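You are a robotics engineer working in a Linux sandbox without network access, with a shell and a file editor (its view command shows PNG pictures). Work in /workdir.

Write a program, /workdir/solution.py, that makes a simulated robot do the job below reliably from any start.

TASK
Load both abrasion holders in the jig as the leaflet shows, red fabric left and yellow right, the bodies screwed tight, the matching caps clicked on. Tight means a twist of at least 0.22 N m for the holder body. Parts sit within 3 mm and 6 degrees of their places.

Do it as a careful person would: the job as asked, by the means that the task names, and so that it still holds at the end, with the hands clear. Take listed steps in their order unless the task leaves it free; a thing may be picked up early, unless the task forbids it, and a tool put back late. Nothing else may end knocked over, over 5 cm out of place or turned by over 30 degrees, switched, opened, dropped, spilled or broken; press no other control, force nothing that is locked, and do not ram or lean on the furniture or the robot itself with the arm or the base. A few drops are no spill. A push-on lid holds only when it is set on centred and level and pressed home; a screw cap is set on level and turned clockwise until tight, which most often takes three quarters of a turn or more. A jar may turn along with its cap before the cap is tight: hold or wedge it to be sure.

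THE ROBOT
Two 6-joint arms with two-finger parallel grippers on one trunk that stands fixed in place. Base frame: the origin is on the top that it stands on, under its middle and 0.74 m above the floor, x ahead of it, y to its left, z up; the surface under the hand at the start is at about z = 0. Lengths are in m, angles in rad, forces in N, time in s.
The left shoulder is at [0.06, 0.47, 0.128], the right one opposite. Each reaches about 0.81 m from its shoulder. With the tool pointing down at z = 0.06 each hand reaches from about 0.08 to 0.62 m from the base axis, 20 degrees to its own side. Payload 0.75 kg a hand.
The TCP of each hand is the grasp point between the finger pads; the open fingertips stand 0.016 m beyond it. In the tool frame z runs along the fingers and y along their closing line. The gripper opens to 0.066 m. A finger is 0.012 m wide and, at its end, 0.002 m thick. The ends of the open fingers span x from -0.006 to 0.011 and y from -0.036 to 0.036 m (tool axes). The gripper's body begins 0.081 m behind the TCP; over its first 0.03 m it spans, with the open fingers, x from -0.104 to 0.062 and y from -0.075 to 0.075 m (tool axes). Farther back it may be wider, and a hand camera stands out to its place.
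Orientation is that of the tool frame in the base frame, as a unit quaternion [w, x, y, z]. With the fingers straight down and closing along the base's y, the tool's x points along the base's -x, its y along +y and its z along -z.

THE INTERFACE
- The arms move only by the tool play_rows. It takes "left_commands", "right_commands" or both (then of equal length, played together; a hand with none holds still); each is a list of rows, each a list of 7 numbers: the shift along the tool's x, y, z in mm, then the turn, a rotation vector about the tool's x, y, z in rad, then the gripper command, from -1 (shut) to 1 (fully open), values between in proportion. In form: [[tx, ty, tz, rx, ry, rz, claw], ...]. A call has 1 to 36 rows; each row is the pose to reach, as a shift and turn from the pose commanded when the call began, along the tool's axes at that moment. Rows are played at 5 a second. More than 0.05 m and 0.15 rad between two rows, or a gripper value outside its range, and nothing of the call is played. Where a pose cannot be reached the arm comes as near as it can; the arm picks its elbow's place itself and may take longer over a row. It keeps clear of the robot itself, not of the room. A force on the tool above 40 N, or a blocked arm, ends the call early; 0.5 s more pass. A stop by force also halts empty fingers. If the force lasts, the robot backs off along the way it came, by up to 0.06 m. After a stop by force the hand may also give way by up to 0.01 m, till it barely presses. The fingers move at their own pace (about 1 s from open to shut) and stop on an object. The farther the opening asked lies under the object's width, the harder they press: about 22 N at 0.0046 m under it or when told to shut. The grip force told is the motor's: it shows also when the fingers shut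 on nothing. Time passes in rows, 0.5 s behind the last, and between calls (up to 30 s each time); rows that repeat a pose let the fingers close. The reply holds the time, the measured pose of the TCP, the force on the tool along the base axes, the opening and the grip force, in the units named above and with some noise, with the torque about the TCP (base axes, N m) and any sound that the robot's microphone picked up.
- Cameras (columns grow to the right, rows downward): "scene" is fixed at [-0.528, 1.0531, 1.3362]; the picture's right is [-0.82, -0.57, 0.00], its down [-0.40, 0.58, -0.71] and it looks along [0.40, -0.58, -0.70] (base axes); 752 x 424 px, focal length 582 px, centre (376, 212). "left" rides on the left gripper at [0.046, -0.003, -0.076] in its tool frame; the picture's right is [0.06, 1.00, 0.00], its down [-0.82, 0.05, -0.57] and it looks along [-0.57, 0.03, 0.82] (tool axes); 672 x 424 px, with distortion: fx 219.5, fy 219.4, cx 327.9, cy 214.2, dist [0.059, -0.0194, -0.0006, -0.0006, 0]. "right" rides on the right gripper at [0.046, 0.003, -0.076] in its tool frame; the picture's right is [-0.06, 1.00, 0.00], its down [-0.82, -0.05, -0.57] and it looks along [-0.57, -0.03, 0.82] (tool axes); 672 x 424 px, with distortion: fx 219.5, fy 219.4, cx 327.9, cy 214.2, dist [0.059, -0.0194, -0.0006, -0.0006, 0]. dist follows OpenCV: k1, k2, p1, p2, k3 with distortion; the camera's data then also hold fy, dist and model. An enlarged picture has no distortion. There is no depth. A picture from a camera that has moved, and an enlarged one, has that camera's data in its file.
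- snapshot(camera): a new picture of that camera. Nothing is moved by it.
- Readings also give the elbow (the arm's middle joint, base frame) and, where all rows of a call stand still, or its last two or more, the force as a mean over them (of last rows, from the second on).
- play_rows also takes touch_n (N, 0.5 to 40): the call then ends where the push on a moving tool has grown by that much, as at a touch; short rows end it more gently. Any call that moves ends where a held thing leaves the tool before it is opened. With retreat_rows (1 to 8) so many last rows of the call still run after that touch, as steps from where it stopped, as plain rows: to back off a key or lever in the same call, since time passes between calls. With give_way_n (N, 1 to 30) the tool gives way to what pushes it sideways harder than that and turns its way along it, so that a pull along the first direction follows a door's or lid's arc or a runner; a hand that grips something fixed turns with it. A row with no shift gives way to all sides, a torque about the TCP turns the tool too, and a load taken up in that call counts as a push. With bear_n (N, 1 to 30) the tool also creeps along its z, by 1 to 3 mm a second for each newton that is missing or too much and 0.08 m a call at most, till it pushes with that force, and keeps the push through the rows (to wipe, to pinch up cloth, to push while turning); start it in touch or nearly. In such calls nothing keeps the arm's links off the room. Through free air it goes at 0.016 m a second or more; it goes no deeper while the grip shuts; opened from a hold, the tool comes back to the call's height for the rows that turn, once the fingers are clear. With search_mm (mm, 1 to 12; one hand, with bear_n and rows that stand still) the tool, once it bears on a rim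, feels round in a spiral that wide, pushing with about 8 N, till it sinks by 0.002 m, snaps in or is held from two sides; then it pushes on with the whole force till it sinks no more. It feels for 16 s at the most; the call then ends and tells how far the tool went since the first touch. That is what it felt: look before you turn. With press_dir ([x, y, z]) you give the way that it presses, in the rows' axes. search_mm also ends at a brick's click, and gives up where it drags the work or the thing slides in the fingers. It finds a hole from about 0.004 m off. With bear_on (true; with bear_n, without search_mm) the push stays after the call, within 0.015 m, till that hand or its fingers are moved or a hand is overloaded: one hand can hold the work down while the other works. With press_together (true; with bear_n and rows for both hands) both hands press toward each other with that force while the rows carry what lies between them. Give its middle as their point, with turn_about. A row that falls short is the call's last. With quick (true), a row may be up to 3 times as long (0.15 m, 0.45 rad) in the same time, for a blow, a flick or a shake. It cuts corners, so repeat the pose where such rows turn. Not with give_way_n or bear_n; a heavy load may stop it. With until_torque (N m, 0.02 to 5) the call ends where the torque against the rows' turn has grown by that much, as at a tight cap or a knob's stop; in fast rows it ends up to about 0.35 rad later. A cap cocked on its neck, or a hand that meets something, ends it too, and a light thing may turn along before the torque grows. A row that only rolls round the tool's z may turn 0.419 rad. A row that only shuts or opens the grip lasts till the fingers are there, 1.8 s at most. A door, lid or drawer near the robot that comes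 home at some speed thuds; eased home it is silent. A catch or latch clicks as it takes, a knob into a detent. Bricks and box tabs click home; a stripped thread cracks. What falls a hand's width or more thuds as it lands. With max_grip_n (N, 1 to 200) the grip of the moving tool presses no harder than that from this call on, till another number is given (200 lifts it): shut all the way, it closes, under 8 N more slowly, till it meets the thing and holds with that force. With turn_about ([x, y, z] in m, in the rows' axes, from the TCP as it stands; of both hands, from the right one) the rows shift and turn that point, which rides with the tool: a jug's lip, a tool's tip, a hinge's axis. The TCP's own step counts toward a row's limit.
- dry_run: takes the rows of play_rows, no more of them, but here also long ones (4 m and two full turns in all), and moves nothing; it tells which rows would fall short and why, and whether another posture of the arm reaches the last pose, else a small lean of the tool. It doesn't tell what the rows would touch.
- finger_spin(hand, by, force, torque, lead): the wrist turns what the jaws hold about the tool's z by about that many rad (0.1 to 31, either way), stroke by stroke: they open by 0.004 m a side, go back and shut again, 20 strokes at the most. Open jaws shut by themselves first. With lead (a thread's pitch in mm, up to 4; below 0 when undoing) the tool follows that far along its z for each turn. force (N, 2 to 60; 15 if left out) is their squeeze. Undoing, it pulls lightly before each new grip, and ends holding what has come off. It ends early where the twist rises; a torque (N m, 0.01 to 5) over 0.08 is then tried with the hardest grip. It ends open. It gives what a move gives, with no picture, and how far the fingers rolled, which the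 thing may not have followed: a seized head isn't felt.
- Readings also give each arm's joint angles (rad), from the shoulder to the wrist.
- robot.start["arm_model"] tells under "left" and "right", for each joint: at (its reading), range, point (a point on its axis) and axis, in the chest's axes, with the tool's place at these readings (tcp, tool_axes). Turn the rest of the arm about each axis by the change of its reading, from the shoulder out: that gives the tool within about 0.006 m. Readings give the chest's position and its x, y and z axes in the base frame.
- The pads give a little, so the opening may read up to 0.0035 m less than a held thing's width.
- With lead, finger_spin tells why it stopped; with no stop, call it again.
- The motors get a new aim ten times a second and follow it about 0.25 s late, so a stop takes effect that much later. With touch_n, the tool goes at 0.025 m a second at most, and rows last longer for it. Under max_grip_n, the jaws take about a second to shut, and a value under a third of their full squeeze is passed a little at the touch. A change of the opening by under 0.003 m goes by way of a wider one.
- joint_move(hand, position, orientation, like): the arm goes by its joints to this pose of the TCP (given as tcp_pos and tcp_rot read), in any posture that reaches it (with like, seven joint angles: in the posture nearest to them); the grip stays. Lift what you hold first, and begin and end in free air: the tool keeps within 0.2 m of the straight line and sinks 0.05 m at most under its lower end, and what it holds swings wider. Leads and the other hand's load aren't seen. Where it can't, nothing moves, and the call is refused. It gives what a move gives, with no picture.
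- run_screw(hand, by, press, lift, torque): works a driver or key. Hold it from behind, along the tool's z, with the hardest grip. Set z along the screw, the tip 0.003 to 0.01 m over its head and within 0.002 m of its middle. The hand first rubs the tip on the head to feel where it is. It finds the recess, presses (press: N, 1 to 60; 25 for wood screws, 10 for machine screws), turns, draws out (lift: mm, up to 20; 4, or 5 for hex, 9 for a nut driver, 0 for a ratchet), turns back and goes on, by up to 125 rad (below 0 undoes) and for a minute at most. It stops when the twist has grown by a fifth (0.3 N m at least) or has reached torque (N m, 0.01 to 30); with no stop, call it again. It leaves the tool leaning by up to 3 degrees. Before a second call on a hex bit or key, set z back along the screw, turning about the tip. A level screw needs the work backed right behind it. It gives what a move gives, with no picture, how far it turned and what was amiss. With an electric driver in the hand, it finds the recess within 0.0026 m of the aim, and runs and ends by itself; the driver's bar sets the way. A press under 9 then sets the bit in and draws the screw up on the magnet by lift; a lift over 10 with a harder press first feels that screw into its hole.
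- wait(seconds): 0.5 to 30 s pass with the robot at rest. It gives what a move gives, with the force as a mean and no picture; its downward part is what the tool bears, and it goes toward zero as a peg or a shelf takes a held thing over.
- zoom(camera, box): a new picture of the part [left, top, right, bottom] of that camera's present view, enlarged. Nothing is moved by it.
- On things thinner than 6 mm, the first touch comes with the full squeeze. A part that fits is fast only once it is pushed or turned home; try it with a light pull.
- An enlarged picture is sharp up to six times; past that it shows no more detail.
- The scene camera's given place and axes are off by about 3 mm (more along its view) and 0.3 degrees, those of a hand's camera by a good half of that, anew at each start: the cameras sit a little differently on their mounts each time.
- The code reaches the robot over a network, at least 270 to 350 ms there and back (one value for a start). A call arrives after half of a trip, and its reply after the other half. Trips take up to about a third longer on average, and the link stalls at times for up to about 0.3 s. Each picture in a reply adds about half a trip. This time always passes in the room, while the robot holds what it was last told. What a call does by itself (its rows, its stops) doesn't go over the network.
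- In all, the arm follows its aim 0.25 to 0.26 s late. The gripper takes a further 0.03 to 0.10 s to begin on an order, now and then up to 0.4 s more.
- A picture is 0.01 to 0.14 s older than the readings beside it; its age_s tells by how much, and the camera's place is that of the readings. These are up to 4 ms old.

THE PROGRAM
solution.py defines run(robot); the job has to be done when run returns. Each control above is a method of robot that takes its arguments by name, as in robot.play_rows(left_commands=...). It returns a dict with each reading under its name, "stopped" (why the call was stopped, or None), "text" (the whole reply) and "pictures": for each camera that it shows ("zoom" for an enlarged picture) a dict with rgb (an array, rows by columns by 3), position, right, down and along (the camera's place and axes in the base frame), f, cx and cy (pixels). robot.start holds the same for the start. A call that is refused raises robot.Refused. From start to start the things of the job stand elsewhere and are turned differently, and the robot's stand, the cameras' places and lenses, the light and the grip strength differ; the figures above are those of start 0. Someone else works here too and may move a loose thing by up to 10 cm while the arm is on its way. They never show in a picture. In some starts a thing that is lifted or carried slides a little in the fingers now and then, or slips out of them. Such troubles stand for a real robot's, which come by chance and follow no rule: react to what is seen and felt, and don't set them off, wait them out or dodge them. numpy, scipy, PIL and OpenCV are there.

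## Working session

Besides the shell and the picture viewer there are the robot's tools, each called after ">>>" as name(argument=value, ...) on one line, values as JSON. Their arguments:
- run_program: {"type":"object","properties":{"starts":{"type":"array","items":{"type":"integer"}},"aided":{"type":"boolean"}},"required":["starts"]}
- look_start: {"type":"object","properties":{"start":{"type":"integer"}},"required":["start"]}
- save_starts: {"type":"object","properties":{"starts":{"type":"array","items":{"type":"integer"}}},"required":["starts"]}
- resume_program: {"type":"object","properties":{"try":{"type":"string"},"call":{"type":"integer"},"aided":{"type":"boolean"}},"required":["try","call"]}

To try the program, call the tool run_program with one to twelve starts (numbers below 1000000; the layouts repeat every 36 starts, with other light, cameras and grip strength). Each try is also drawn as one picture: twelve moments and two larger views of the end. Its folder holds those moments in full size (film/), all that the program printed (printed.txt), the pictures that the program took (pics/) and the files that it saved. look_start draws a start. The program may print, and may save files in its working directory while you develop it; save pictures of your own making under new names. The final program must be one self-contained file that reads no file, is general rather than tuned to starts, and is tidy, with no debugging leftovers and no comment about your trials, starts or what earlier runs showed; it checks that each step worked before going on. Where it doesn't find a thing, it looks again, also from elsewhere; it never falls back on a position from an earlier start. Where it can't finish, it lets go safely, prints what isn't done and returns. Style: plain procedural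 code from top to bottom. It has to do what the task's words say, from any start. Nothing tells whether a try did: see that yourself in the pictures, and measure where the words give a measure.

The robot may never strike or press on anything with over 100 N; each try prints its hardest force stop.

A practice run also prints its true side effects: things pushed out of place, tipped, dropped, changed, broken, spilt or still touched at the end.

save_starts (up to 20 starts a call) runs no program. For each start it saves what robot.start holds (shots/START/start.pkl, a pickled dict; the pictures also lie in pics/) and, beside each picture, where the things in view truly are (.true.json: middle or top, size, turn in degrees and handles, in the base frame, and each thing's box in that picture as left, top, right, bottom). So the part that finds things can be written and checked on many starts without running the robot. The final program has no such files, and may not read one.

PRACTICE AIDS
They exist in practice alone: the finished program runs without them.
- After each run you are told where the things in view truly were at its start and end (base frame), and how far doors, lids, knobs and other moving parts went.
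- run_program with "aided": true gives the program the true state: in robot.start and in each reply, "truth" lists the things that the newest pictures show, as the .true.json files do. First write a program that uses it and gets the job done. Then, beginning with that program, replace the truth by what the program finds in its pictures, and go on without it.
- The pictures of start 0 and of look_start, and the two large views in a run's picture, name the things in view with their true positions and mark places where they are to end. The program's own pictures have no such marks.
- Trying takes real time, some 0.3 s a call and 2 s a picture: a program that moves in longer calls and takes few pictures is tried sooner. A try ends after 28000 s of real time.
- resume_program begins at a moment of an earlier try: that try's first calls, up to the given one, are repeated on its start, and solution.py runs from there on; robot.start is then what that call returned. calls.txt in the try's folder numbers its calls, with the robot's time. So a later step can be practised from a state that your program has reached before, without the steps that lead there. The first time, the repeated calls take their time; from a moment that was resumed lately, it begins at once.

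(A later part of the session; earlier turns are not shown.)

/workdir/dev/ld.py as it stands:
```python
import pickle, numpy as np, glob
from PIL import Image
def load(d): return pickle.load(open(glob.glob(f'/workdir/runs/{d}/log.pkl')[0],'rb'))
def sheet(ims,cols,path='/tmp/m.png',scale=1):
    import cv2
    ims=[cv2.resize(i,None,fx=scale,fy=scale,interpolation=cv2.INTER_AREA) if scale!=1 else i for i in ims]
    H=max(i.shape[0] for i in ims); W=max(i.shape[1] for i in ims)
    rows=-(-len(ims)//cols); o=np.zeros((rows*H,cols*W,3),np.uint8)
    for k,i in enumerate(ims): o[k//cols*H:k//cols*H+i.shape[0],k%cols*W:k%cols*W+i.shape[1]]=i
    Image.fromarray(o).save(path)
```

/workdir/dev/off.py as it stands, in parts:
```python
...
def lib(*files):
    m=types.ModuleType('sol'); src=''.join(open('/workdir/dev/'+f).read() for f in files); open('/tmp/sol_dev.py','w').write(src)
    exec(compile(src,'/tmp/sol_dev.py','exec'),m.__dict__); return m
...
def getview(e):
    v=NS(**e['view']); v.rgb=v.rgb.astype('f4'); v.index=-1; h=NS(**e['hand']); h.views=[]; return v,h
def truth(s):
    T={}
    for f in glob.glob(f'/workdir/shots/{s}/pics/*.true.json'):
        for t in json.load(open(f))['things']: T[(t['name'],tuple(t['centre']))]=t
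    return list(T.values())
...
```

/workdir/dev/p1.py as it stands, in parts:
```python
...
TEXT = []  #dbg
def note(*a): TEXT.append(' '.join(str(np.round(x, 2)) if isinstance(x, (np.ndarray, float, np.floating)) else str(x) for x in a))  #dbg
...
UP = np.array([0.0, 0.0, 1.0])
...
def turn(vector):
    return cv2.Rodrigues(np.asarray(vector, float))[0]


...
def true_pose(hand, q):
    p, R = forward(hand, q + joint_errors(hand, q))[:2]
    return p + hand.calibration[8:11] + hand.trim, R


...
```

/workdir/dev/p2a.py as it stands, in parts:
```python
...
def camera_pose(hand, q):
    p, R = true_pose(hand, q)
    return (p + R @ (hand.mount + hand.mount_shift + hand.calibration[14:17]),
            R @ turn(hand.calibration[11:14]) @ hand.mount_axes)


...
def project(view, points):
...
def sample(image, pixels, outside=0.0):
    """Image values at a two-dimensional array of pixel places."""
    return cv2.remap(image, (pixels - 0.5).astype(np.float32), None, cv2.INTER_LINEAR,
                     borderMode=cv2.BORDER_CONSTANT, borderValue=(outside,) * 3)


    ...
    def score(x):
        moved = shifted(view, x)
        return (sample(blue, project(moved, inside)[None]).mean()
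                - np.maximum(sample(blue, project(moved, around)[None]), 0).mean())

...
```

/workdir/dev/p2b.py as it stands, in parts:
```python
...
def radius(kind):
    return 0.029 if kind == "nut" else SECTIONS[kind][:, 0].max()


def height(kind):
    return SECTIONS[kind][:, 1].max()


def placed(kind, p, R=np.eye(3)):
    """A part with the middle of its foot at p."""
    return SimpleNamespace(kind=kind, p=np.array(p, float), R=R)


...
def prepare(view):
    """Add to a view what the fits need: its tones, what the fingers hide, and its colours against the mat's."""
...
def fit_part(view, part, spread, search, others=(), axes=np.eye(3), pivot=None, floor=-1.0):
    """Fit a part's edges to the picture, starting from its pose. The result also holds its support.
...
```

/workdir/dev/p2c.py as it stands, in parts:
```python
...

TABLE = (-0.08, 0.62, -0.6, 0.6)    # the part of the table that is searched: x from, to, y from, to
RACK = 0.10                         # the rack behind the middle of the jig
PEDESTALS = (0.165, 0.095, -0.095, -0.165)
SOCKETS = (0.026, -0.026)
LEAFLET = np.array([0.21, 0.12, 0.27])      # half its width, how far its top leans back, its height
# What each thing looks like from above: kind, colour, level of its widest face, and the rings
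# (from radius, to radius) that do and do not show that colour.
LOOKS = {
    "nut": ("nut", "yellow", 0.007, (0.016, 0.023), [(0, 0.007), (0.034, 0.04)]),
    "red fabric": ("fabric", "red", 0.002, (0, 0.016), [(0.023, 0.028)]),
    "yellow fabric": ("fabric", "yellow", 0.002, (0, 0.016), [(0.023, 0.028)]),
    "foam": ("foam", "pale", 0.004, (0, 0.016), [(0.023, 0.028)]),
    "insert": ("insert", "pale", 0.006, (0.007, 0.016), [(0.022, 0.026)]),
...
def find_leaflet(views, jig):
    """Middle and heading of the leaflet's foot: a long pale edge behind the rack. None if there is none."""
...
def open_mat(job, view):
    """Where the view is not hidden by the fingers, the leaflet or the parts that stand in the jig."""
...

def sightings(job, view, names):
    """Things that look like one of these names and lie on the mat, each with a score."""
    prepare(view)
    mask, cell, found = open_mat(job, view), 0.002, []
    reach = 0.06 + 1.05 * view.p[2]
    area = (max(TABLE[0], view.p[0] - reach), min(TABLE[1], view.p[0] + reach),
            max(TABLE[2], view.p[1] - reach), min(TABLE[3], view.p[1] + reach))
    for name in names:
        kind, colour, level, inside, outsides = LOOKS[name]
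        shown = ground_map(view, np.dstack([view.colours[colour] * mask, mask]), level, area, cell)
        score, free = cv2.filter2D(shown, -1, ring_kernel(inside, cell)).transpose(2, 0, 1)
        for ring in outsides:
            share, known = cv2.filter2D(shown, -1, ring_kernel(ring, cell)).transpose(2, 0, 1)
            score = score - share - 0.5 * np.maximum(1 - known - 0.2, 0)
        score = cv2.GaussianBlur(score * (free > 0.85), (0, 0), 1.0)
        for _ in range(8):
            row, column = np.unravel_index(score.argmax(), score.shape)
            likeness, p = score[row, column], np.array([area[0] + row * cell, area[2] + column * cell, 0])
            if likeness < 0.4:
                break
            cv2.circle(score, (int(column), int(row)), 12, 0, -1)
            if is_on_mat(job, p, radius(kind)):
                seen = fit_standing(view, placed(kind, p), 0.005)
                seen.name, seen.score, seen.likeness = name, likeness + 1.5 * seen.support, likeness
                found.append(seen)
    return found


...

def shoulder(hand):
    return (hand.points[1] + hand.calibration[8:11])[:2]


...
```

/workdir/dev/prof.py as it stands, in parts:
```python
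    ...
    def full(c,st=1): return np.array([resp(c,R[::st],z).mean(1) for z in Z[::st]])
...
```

View /tmp/m.png

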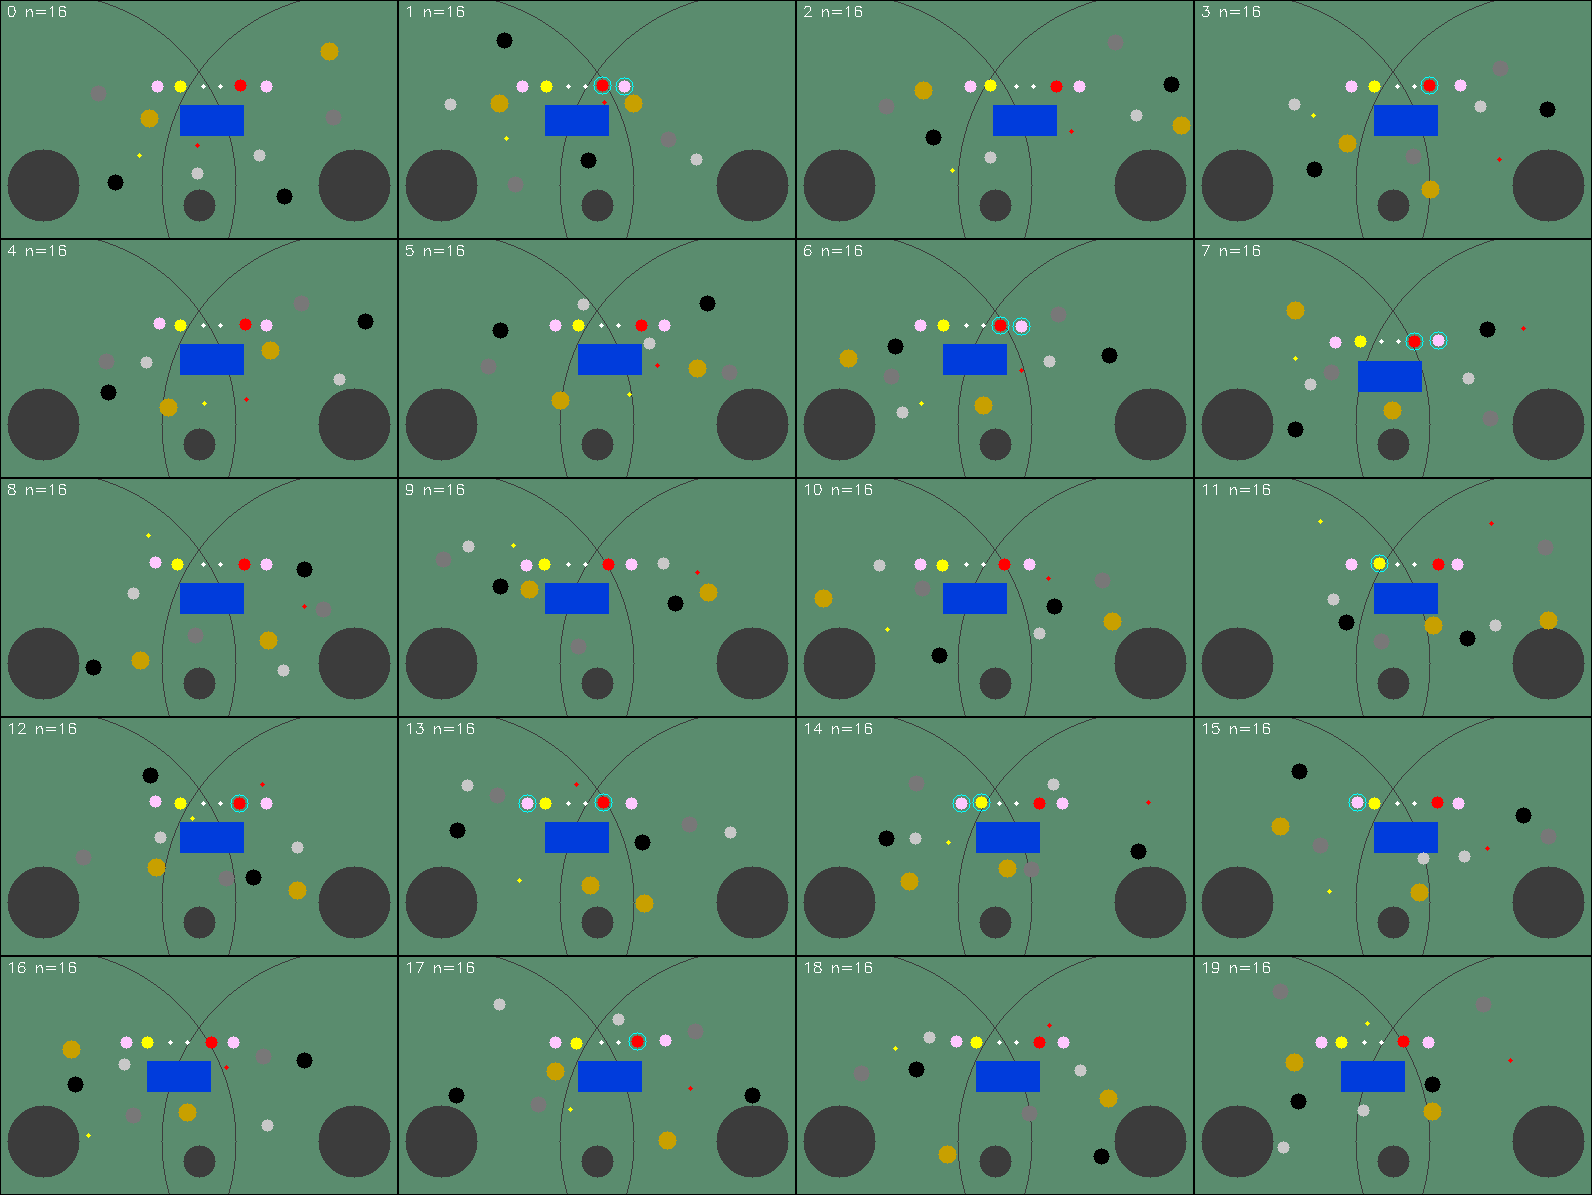

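```bash
cd /workdir/dev; python - <<'E'
import pickle,numpy as np
s=pickle.load(open('../shots/0/start.pkl','rb')); m=s['arm_model']['left']
for k in m: print(k,np.round(m[k],3).tolist())
E
grep -rh -i -A3 "dry" ../runs/00[1-8]*/printed.txt ../runs/00[1-8]*/calls.txt | cut -c1-400 | head -30; cat ../runs/013_start0/notes.txt | cut -c1-170 | head -70
```

```text
at [0.922, 0.375, 0.0, 1.112, -0.0, 1.668, 0.92]
range [[-3.054, 3.054], [-1.815, 1.222], [0.0, 0.0], [0.035, 3.107], [-3.054, 3.054], [-1.833, 2.199], [-3.054, 3.054]]
point [[0.06, 0.47, -0.048], [0.06, 0.47, 0.0], [0.06, 0.47, 0.0], [0.16, 0.338, 0.257], [0.28, 0.18, 0.274], [0.341, 0.1, 0.282], [0.34, 0.101, 0.178]]
axis [[0.0, 0.0, -1.0], [0.797, 0.604, 0.0], [0.0, 0.0, 0.0], [0.797, 0.604, 0.0], [-0.602, 0.794, -0.083], [0.797, 0.604, 0.0], [0.008, -0.011, 1.0]]
53 53.8 s dry_run
54 55.6 s wait
   roll -1.23 -1.26 None [0.38 0.07 0.08] [ 2.3 -5.1  3.9] [261.87   9.8   39.04] 49.8
   roll -1.25 -1.29 None [0.3  0.25 0.14] [ 1.8 -5.4  4.1] [261.88   9.9   39.03] 49.8
   roll -1.27 -1.31 None [0.37 0.07 0.32] [ 0.9 -5.6  5. ] [262.06   9.99  39.03] 49.8
   roll -1.28 -1.34 None [0.27 0.18 0.5 ] [ 1.  -4.3  2.4] [262.07   9.99  39.03] 49.8
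   jig fit 8 [0.63 0.49 1.29] [-0.22  0.1   0.07] 129 0.57 0.13
   trim [0.42 0.17 1.09]
   seen 8 spindle 0.64 95 [ 0.76  0.17 -0.4 ]
   settle 0 [-3.12 -0.36  0.02] [  1.33 -13.58  23.01   8.2  -15.89  -1.8 ] [ 3.12 -7.42 -7.92 -0.67  8.31  4.63]
   settle 1 [-0.72 -0.48 -0.93] [ 2.38  0.54  2.23 -4.56  1.39  2.4 ] [  4.45 -21.    15.09   7.53  -7.59   2.82]
   lower [-0.26 -0.66 -1.61] [1.3 2.2 3.6]
   gripped spindle 9.1 22.4 [-0.46 -0.76 -2.41]
   held 14 spindle 0.48 65 [-0.78 -1.75  0.33 -6.68  0.   -3.04]
   lifted 9.1 [ 0.91  0.77 79.25]
== checkpoint 237 spindle held t 438.0
   jig fit 19 [-0.63 -0.9  -0.48] [0.16 0.   0.01] 197 0.77 0.11
   trim [-0.22 -0.47  0.72]
   held 19 spindle 0.71 62 [-0.59  0.9  -0.08  5.18 -0.   -6.13]
   settle 0 [-0.66 -0.74 -2.33] [ 2.56  1.01  6.05 -5.02 -1.35  0.91] [  4.45 -21.    15.09   7.53  -7.59   2.82]
   settle 1 [-0.64  0.69  0.48] [  1.89   6.28 -12.51  -0.66  10.9   -0.09] [  7.01 -19.99  21.14   2.51  -8.93   3.73]
   settle 2 [ 0.45  0.08 -1.23] [ 0.59  5.32 -5.13 -3.48  4.24  3.23] [  7.95 -16.85  14.88   2.18  -3.49   3.69]
   jig fit 23 [-0.33 -0.3  -0.64] [ 0.23 -0.05  0.04] 184 0.78 0.12
   trim [-0.48 -0.38  0.25]
   held 23 spindle 0.82 61 [  0.48  -1.23  -0.08   1.88  -0.   -12.37]
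   at hover [ 1.36 -0.66 25.75]
   lower [0.63 0.87 6.56] [-0.1  1.8 12.4]
   down [1.23 1.99 4.54]
   jig fit 27 [ 0.25 -0.44  0.4 ] [ 0.13 -0.02 -0.01] 210 0.74 0.13
   trim [-0.2  -0.63  0.74]
   truth [('ring nut', [0.262, 0.01, 0.015], 0, -152.0), ('spindle', [0.262, 0.01, 0.084], 0, 90.0), ('holder body', [0.262, 0.01, 0.037], 0, 150.0)]
   truth [('spindle', 0, [0.262, 0.01], [0.038, 0.13])]
   jig fit 29 [-0.25  1.04 -0.56] [-0.07 -0.08  0.04] 243 0.74 0.15
   trim [-0.35  0.32  0.15]
== checkpoint 250 spindle t 461.6
   seen 33 loading weight 0.65 197 [-0.56 -0.73 -1.1 ]
   settle 0 [-3.02  0.89  9.58] [ -3.15 -50.    27.55  11.89 -14.67  23.95] [  3.34  -9.34 -12.19  -2.77   7.85   6.29]
   settle 1 [-6.36  2.04 -9.72] [ 1.05 21.25 13.05  7.93 -4.37 -7.89] [  0.19 -59.33  15.37   9.13  -6.82  30.24]
   settle 2 [-1.72 -1.85 -0.01] [ 4.83 -0.34  0.49  5.95  1.76 -2.86] [  1.24 -38.08  28.42  17.05 -11.19  22.35]
   settle 3 [ 1.38 -0.63 -0.7 ] [ 2.69  8.48 -8.85 -6.76  5.58  9.43] [  6.07 -38.42  28.91  23.    -9.43  19.49]
   lower [ 1.38 -0.49 -0.38] [ 1.1 -0.8  4.1]
   gripped loading weight 50.8 21.9 [ 0.67 -0.1  -1.28]
   held 41 weight 0.75 149 [-5.08 -0.33 -0.7   0.72 -0.   -5.3 ]
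   lifted 50.8 [-1.66 -0.7  21.82]
== checkpoint 261 weight held t 483.8
   jig fit 43 [-0.17 -0.22 -0.14] [ 0.06 -0.02  0.02] 188 0.65 0.12
   trim [-0.12 -0.12 -0.16]
   held 43 weight 0.76 149 [ 0.13 -0.19 -0.01 -0.54  0.    3.48]
   settle 0 [ 7.18 -2.51 -0.78] [ -4.62  24.69 -38.64 -16.5   17.12   8.22] [  6.07 -38.42  28.91  23.    -9.43  19.49]
   settle 1 [ 0.18  0.44 -3.83] [-0.28  3.42  7.07 -1.   -5.4   0.89] [  1.46 -13.73  -9.73   6.51   7.69  27.72]
   settle 2 [ 0.09  0.24 -0.47] [ 1.66 -2.46  5.66 -5.04 -5.3   2.96] [  1.18 -10.31  -2.65   5.51   2.29  28.61]
   jig fit 47 [-0.06  0.01  0.23] [ 0.05 -0.07  0.03] 166 0.56 0.13
   trim [-0.06 -0.01  0.09]
   held 47 weight 0.86 146 [ 0.12  0.07 -0.05  5.87  0.   45.29]
   at hover [ 0.3   0.11 41.41]
   lower [ 0.55 -0.02  5.72] [  4.7 -11.8   2. ]
   down [ 0.73 -0.12  3.73]
   jig fit 51 [-0.15  0.09 -0.19] [ 0.03 -0.02  0.02] 211 0.67 0.15
   trim [-0.18  0.13 -0.1 ]
   truth [('ring nut', [0.262, 0.01, 0.015], 0, -152.0), ('loading weight', [0.263, 0.01, 0.104], 0, -35.0), ('spindle', [0.262, 0.01, 0.084], 0, 89.0), ('holder body', [
   truth [(' weight', 0, [0.263, 0.01], [0.092, 0.116]), ('spindle', 0, [0.262, 0.01], [0.038, 0.13])]
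== checkpoint 271 weight t 504.7
   seen 53 yellow marker cap 0.62 64 [ 0.65  0.17 -0.51]
   settle 0 [-3.98 -5.23  3.04] [19.44 -4.03 -7.94 -4.63 -1.78 25.09] [  1.18 -10.31  -2.65   5.51   2.29  28.61]
   settle 1 [0.57 0.6  0.33] [-2.33 -1.15  0.07 -0.07  2.51 -4.13] [ 20.62 -14.34 -10.59   0.89   0.51  53.7 ]
   lower [ 0.69  0.83 -0.13] [-0.4 -0.8  3.6]
   gripped yellow marker cap 16.8 22.0 [ 0.78  1.23 -0.42]
   held 59 cap 0.67 27 [ 0.91 -0.13 -0.19  0.91 -0.   18.92]
   lifted 16.8 [ 4.55 -0.2  18.79]
== checkpoint 279 cap held t 519.8
   jig fit 61 [-0.15 -0.17 -0.15] [ 0.05 -0.04  0.01] 206 0.7 0.11
   trim [-0.08 -0.08 -0.16]Traceback (most recent call last):
  File "<stdin>", line 3, in <module>
    return _wrapfunc(a, 'round', decimals=decimals, out=out)
    return _wrapit(obj, method, *args, **kwds)
    result = getattr(arr, method)(*args, **kwds)
numpy._core._exceptions._UFuncOutputCastingError: Cannot cast ufunc 'multiply' output from dtype('float64') to dtype('bool') with casting rule 'same_kind'
```

```bash
cd /workdir; df -h . | tail -1; du -sh runs; ls runs/013_start0 runs/013_start0/pics | head -30; head -5 runs/013_start0/calls.txt; tail -3 runs/013_start0/calls.txt; cd dev; cat > v1.py <<'E'
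from off import *
import cv2
S=lib('p1.py','p2a.py','p2b.py','p2c.py')
ims=[]
for s,h,k in((1,'right',-2),(11,'left',-2),(12,'right',-2)):
    L=load(f'007_start{s}')['log']; jig=[e for e in L if e['kind']=='jig'][0]['jig']
    E=[e for e in L if e['kind']=='pic' and e['h']==h]; H=getview(E[-1])[1]
    for k in(-12,-11,-2):
        v=getview(E[k])[0]; v.p,v.R=S.camera_pose(H,v.q); v.tool=S.true_pose(H,v.q)
        x,y=S.project(v,jig+[.1,.12*H.side,.02]).astype(int); x=int(np.clip(x,90,672-90)); y=int(np.clip(y,55,424-55))
        ims.append(cv2.resize(v.rgb[y-55:y+55,x-90:x+90].astype('u1'),None,fx=3,fy=3,interpolation=cv2.INTER_CUBIC))
sheet(ims,3)
E
python v1.py
```

```text
/dev/vda        252G  2.0G   80G   3% /
566M	runs
runs/013_start0:
calls.txt
ck237.pkl
ck250.pkl
ck261.pkl
ck271.pkl
ck279.pkl
film
film.png
log.pkl
notes.txt
pics
printed.txt
solution.py

runs/013_start0/pics:
275_right.json
275_right.png
281_right.json
281_right.png
282_right.json
282_right.png
283_zoom.json
283_zoom.png
284_zoom.json
284_zoom.png
286_right.json
286_right.png
291_right.json
291_right.png
1 3.2 s play_rows
2 6.4 s play_rows
3 9.5 s play_rows
4 9.9 s snapshot
5 12.4 s play_rows
300 552.1 s play_rows
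301 554.4 s play_rows
302 554.8 s snapshot
```

View /tmp/m.png

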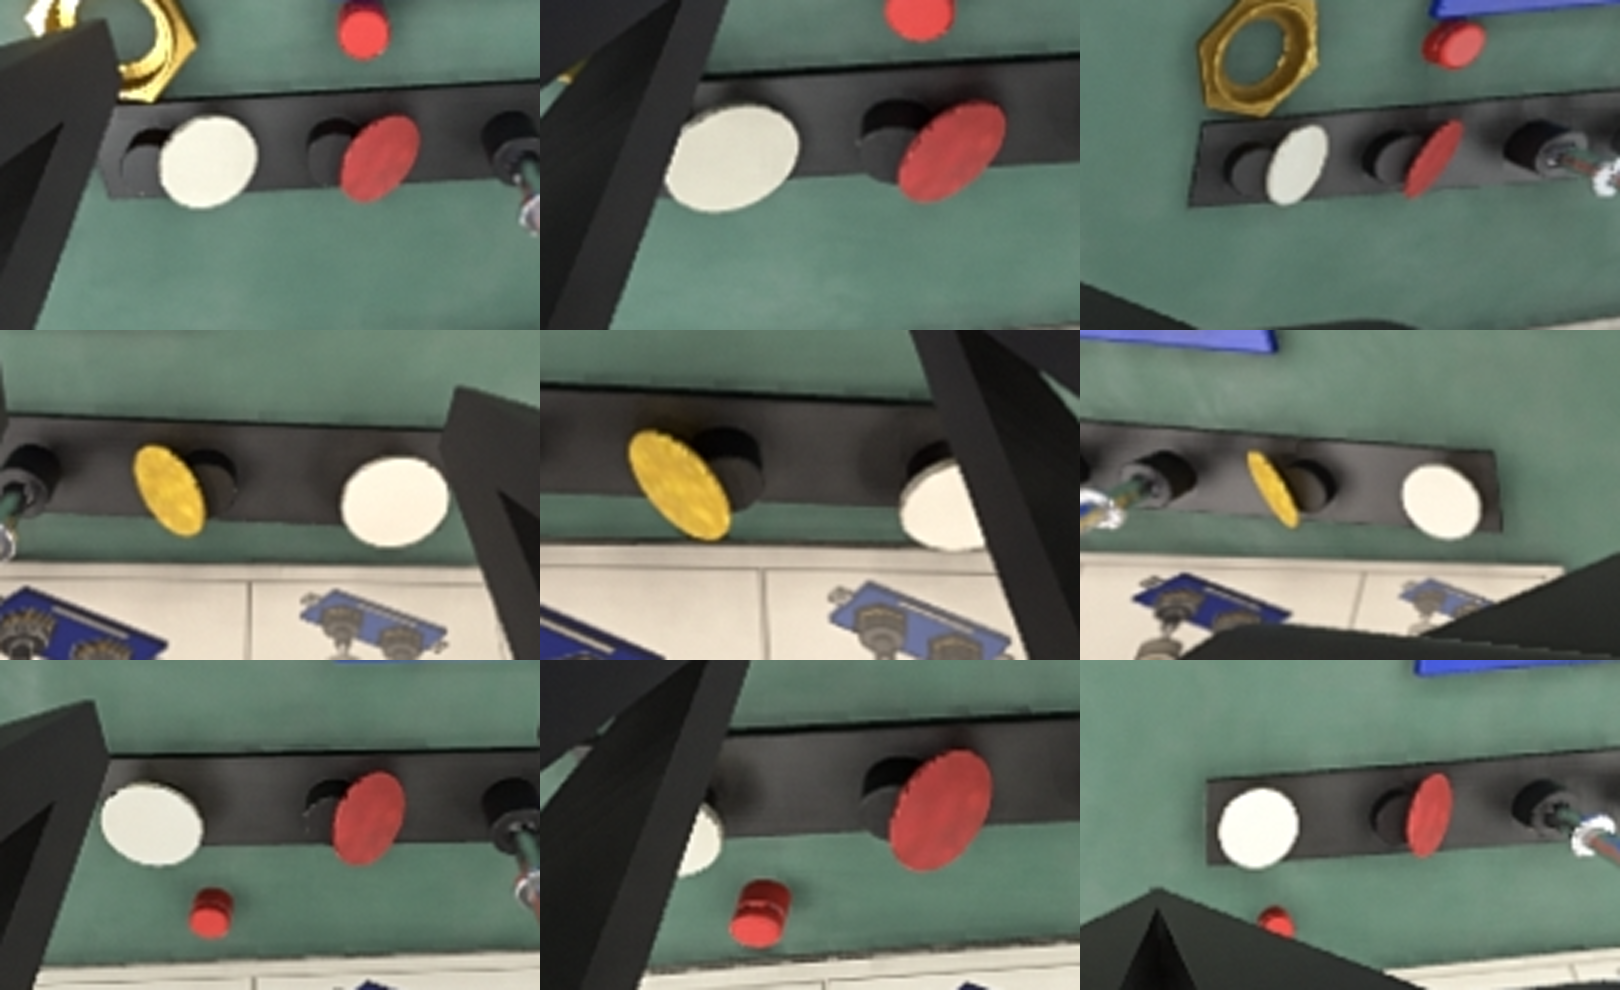

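```bash
cd /workdir/dev; python - <<'E'
s=open('p2c.py').read()
s=s.replace('''TABLE = (-0.08, 0.62, -0.6, 0.6)    # the part of the table that is searched: x from, to, y from, to
RACK = 0.10                         # the rack behind the middle of the jig
PEDESTALS = (0.165, 0.095, -0.095, -0.165)
SOCKETS = (0.026, -0.026)
''','''TABLE = (-0.08, 0.62, -0.6, 0.6)            # the part of the table that is searched: x from, to, y from, to
RACK = 0.10                                 # the rack behind the middle of the jig
RACK_TOP = 0.005
PEDESTALS = (0.165, 0.095, -0.095, -0.165)  # along the rack
PEDESTAL_RADIUS, PEDESTAL_TOP = 0.012, 0.019
SOCKETS = (0.026, -0.026)
''')
s=s.replace('''def sightings(job, view, names):
    """Things that look like one of these names and lie on the mat, each with a score."""
    prepare(view)
    mask, cell, found = open_mat(job, view), 0.002, []
    reach = 0.06 + 1.05 * view.p[2]
    area = (max(TABLE[0], view.p[0] - reach), min(TABLE[1], view.p[0] + reach),
            max(TABLE[2], view.p[1] - reach), min(TABLE[3], view.p[1] + reach))
''','''def sightings(job, view, names, middle, reach):
    """Things round middle that look like one of these names and stand on the mat, each with a score."""
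    prepare(view)
    mask, cell, found = open_mat(job, view), 0.002, []
    area = (max(TABLE[0], middle[0] - reach), min(TABLE[1], middle[0] + reach),
            max(TABLE[2], middle[1] - reach), min(TABLE[3], middle[1] + reach))
''')
s=s.replace('''                seen.name, seen.score, seen.likeness = name, likeness + 1.5 * seen.support, likeness
''','''                seen.name, seen.place, seen.score = name, "mat", likeness + 1.5 * seen.support - 1.3
                seen.likeness = likeness  #dbg
''')
s=s.replace('''def shoulder(hand):''','''def tally(found, wanted):
    """The parts that the sightings bear out best: as many of each name as are wanted, and none in another's room."""
    def gap(a, b):
        return np.linalg.norm((a.p - b.p)[:2])

    found, parts = [seen for seen in found if seen.score > 0], []
    for seen in found:
        seen.votes = sum(other.score for other in found if other.name == seen.name and gap(seen, other) < 0.01)
    for seen in sorted(found, key=lambda seen: -seen.votes - seen.score):
        if seen.votes > 0.45 and sum(part.name == seen.name for part in parts) < wanted.count(seen.name) \\
                and all(gap(seen, part) > 0.8 * (radius(seen.kind) + radius(part.kind)) for part in parts):
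            parts.append(seen)
    return parts


def disc_poses():
    """The ways a disc can lie on its pedestal or lean against it: its foot from the pedestal's, and its axes."""
    steps = np.arange(-0.012, 0.0121, 0.002)
    poses = [([x, y, PEDESTAL_TOP], np.eye(3)) for x in steps for y in steps if np.hypot(x, y) < 0.0125]
    for angle in np.arange(0, 2 * np.pi, np.pi / 18):
        outward = np.array([np.cos(angle), np.sin(angle), 0])
        for tilt in np.radians(np.arange(23, 64, 4)):
            for ground in (RACK_TOP, 0.0):
                edge = outward * (PEDESTAL_RADIUS + (PEDESTAL_TOP - ground) / np.tan(tilt)) + UP * ground
                R = turn(np.cross(UP, outward) * tilt)
                if (abs(edge[0]) < 0.02) == (ground > 0):
                    poses.append((edge - R @ outward * radius("fabric"), R))
    return np.array([p for p, _ in poses]), np.array([R for _, R in poses])


DISC_FEET, DISC_AXES = disc_poses()


def disc_on_rack(views, name, pedestal):
    """The pose at this pedestal that best matches the disc's colour in the views, with a score."""
    kind, colour = LOOKS[name][:2]
    angles = np.linspace(0, 2 * np.pi, 16, endpoint=False)
    rings = np.concatenate([np.c_[r * np.cos(angles), r * np.sin(angles), np.full(16, z * height(kind))]
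                            for r, z in ((0.009, 1), (0.017, 1), (0.022, 0.5))])
    points = pedestal + DISC_FEET[:, None] + rings @ DISC_AXES.transpose(0, 2, 1)
    shown = free = 0.0
    for view in views:
        prepare(view)
        near = (0.2 / np.linalg.norm(pedestal - view.p)) ** 2
        pixels = project(view, points)
        shown = shown + near * sample(view.colours[colour] * (1 - view.hidden), pixels)
        free = free + near * sample(1 - view.hidden, pixels)
    share = shown / (free + 0.02)
    scores = share[:, :32].mean(1) - share[:, 32:].mean(1)
    disc = placed(kind, pedestal + DISC_FEET[scores.argmax()], DISC_AXES[scores.argmax()])
    disc.name, disc.place, disc.score, disc.pedestal = name, "rack", scores.max(), pedestal
    return disc


def rack_parts(job, views, wanted):
    """The wanted discs and spindles that the views show in the rack."""
    parts, names = [], {name for name in wanted if name.endswith(("fabric", "foam"))}
    for y in PEDESTALS if names else ():
        disc = max((disc_on_rack(views, name, job.jig + [RACK, y, 0]) for name in names), key=lambda disc: disc.score)
        note('   disc', disc.name, disc.score, (disc.p - disc.pedestal) * 1000, disc.R[:, 2])  #dbg
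        if disc.score > 0.6:
            parts.append(disc)
    for y in SOCKETS if "spindle" in wanted else ():
        spindle = placed("spindle", job.jig + [RACK, y, RACK_TOP])
        spindle.name, spindle.place = "spindle", "rack"
        nearest = sorted(views, key=lambda view: np.linalg.norm(view.p - spindle.p))
        fits = [fit_part(view, spindle, np.array([0.002, 0.002, 0, 0, 0, 0]), 0.002, floor=0.03) for view in nearest]
        note('   spindle', np.array([seen.support for seen in fits]))  #dbg
        if max(seen.support for seen in fits) > 0.5:
            parts.append(spindle)
    return parts


def shoulder(hand):''')
open('p2c.py','w').write(s)
E
cat > t8.py <<'E'
from off import *
import cv2,time
S=lib('p1.py','p2a.py','p2b.py','p2c.py')
N={'ring nut':'nut','steel insert':'insert','loading weight':'weight','holder body':'body','red marker cap':'red cap','yellow marker cap':'yellow cap','red fabric disc':'red fabric','yellow fabric disc':'yellow fabric','foam disc':'foam','spindle':'spindle'}
for d in sorted(glob.glob('../runs/007_*')):
    s=int(d.split('start')[1]); L=load(os.path.basename(d))['log']; jig=[e for e in L if e['kind']=='jig'][0]['jig']; T=truth(s)
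    V=[];H=[]
    for h in('left','right'):
        E=[e for e in L if e['kind']=='pic' and e['h']==h]
        H.append(getview(E[-1])[1])
        for e in E[-12:-7]+E[-3:]:
            v=getview(e)[0]; v.p,v.R=S.camera_pose(H[-1],v.q); v.tool=S.true_pose(H[-1],v.q); V.append(v)
    job=NS(jig=jig,hands=H,parts=[],leaflet=None); t0=time.time(); S.TEXT.clear()
    job.leaflet=S.find_leaflet(V,jig)
    wanted=[N[t['name']] for t in T]
    job.parts=S.rack_parts(job,V,wanted); t1=time.time()
    for p in job.parts: wanted.remove(p.name)
    off=np.mean([h.calibration[8:10] for h in H],0)
    job.parts+=S.tally([f for v in V for f in S.sightings(job,v,set(wanted),v.p,.06+1.05*v.p[2])],wanted)
    out=[]
    for f in job.parts:
        c=f.p+f.R[:,2]*S.height(f.kind)/2
        t=min(T,key=lambda t:np.linalg.norm(t['centre'][:2]+off-c[:2])); e=np.linalg.norm(t['centre'][:2]+off-c[:2])
        out.append(f"{f.name}{'' if N[t['name']]==f.name else '!!!'} {e*1000:.0f}"+(f" v{f.votes:.1f}" if f.place=='mat' else f" s{f.score:.2f} t{np.degrees(np.arccos(f.R[2,2])):.0f}/{t['tilt']}" if f.kind!='spindle' else ''))
    print(s,len(job.parts),round(t1-t0,1),round(time.time()-t1,1),', '.join(out)); print([t for t in S.TEXT if 'spindle' in t])
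E
python t8.py
```

```text
1 16 3.3 14.5 foam 4 s0.80 t0/0, yellow fabric 4 s0.72 t0/0, red fabric 6 s0.87 t35/34, foam 3 s0.68 t31/29, spindle 4, spindle 4, red cap 4 v10.8, nut 4 v5.0, yellow cap 2 v4.4, weight 4 v2.7, body 4 v2.2, insert 4 v1.6, insert 3 v1.8, nut 2 v1.5, body 4 v1.5, weight 2 v0.9
['   spindle [0.   0.73 0.67 0.   0.67 0.69 0.   0.74 0.   0.59 0.63 0.81 0.   0.8  0.75 0.73]', '   spindle [0.   0.67 0.78 0.   0.66 0.   0.62 0.71 0.   0.73 0.46 0.82 0.   0.81 0.   0.  ]']
11 16 2.9 10.1 foam 3 s0.70 t0/0, yellow fabric 4 s0.74 t39/42, red fabric 5 s0.89 t0/0, foam 3 s0.76 t0/0, spindle 2, spindle 2, insert 3 v3.5, red cap 2 v2.9, body 3 v2.2, nut 4 v2.1, weight 2 v1.9, weight 3 v1.8, nut 3 v1.9, yellow cap 4 v1.6, insert 3 v1.6, body 2 v0.9
['   spindle [0.   0.66 0.77 0.   0.   0.74 0.75 0.63 0.   0.55 0.67 0.7  0.75 0.72 0.   0.  ]', '   spindle [0.   0.58 0.67 0.   0.65 0.71 0.   0.68 0.   0.64 0.66 0.72 0.66 0.71 0.   0.  ]']
12 16 2.5 11.2 foam 3 s0.74 t0/0, yellow fabric 4 s0.79 t0/0, red fabric 3 s0.92 t43/43, foam 4 s0.80 t0/0, spindle 4, spindle 4, yellow cap 5 v10.8, insert 5 v7.6, red cap 5 v5.3, body 4 v4.3, insert 4 v3.4, weight 4 v2.6, nut 4 v2.7, weight 5 v1.9, body 5 v1.8, nut 4 v0.8
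['   spindle [0.   0.72 0.44 0.   0.63 0.65 0.   0.74 0.   0.55 0.   0.78 0.   0.7  0.   0.  ]', '   spindle [0.   0.74 0.78 0.   0.65 0.65 0.   0.55 0.   0.74 0.   0.79 0.   0.   0.72 0.57]']
17 15 2.7 11.4 foam 2 s0.76 t0/0, yellow fabric 3 s0.68 t0/0, red fabric 1 s0.84 t43/44, foam 2 s0.75 t0/0, spindle 2, spindle 2, nut 2 v5.9, red cap 3 v4.2, insert 2 v4.2, yellow cap 3 v2.8, weight 2 v2.0, insert 3 v1.9, weight 3 v1.9, body 2 v1.4, body 4 v0.7
['   spindle [0.   0.71 0.59 0.   0.59 0.67 0.   0.61 0.   0.62 0.   0.   0.73 0.75 0.   0.  ]', '   spindle [0.   0.63 0.71 0.   0.62 0.68 0.   0.63 0.   0.72 0.   0.74 0.   0.66 0.   0.71]']
3 16 3.0 9.7 foam 13 s0.76 t0/0, yellow fabric 13 s0.83 t0/0, red fabric 15 s0.89 t27/26, foam 12 s0.79 t0/0, spindle 13, spindle 13, yellow cap 13 v2.9, nut 13 v2.9, red cap 13 v2.1, weight 14 v2.0, insert 12 v1.9, weight 12 v1.9, insert 13 v1.6, body 11 v1.0, body 13 v0.9, nut 12 v0.8
['   spindle [0.   0.73 0.79 0.   0.64 0.69 0.   0.74 0.   0.65 0.   0.8  0.   0.76 0.   0.  ]', '   spindle [0.   0.78 0.78 0.   0.   0.   0.65 0.72 0.   0.78 0.   0.82 0.   0.   0.75 0.7 ]']
8 13 2.9 8.1 foam 2 s0.71 t0/0, yellow fabric 3 s0.70 t0/0, red fabric 3 s0.88 t0/0, foam 2 s0.73 t0/0, spindle 2, spindle 2, yellow cap 5 v6.9, red cap 2 v4.1, insert 3 v3.3, weight 4 v3.0, weight 2 v2.6, nut 1 v0.8, body 4 v0.7
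['   spindle [0.   0.7  0.37 0.   0.67 0.71 0.   0.7  0.   0.65 0.   0.76 0.   0.74 0.   0.  ]', '   spindle [0.   0.74 0.77 0.   0.62 0.7  0.   0.74 0.   0.77 0.   0.79 0.   0.   0.66 0.69]']
```

```bash
cd /workdir/dev; python - <<'E'
from off import *
np.set_printoptions(suppress=True,linewidth=200)
for s in(3,12,17):
    L=load(f'007_start{s}')['log']; jig=[e for e in L if e['kind']=='jig'][0]['jig']
    sp=np.mean([t['centre'] for t in truth(s) if t['name']=='spindle'],0)-[.1,0,.051]
    print(s,'offset',((jig-sp)*1000).round(1))
    for h in('left','right'):
        print(((getview([e for e in L if e['kind']=='pic' and e['h']==h][-1])[1].calibration)*1000).round(1))
E
```

```text
3 offset [  3. -22.   0.]
[ 12.2  -8.1   6.6  -4.1  66.1  34.3   7.4   1.   19.4 -21.4   0.5  -0.4  -0.1  -0.5   1.1   0.1  -0. ]
[ -6.7  -2.   10.   23.2  31.4  18.1  -5.   -0.1  13.2 -22.9  -0.1  -2.3  -2.4   0.3  -0.4  -0.2   0. ]
12 offset [-3. -7.  0.]
[ 18.8   5.4   3.3 -67.7 -16.3 -37.4   4.9   0.5  -7.6 -11.5   1.7  -0.4   2.6   1.1   0.6  -0.6  -0.1]
[  8.    8.   -2.  -52.5 -10.9  -6.3   3.   -0.4  -7.3  -2.6  -0.4   1.8   1.4   1.5  -0.7  -1.    0. ]
17 offset [0. 5. 0.]
[ 2.6  0.3  2.5  3.8 -4.3 32.2  4.7  1.3  0.8  5.3 -2.6 -0.1 -1.7 -0.7 -1.1  0.4  0.2]
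[-11.5   3.6   3.6  16.1 -22.4 -26.5   1.6  -1.1  -4.8   4.5   0.2  -0.8  -0.2   0.5   0.1  -0.3  -0. ]
```

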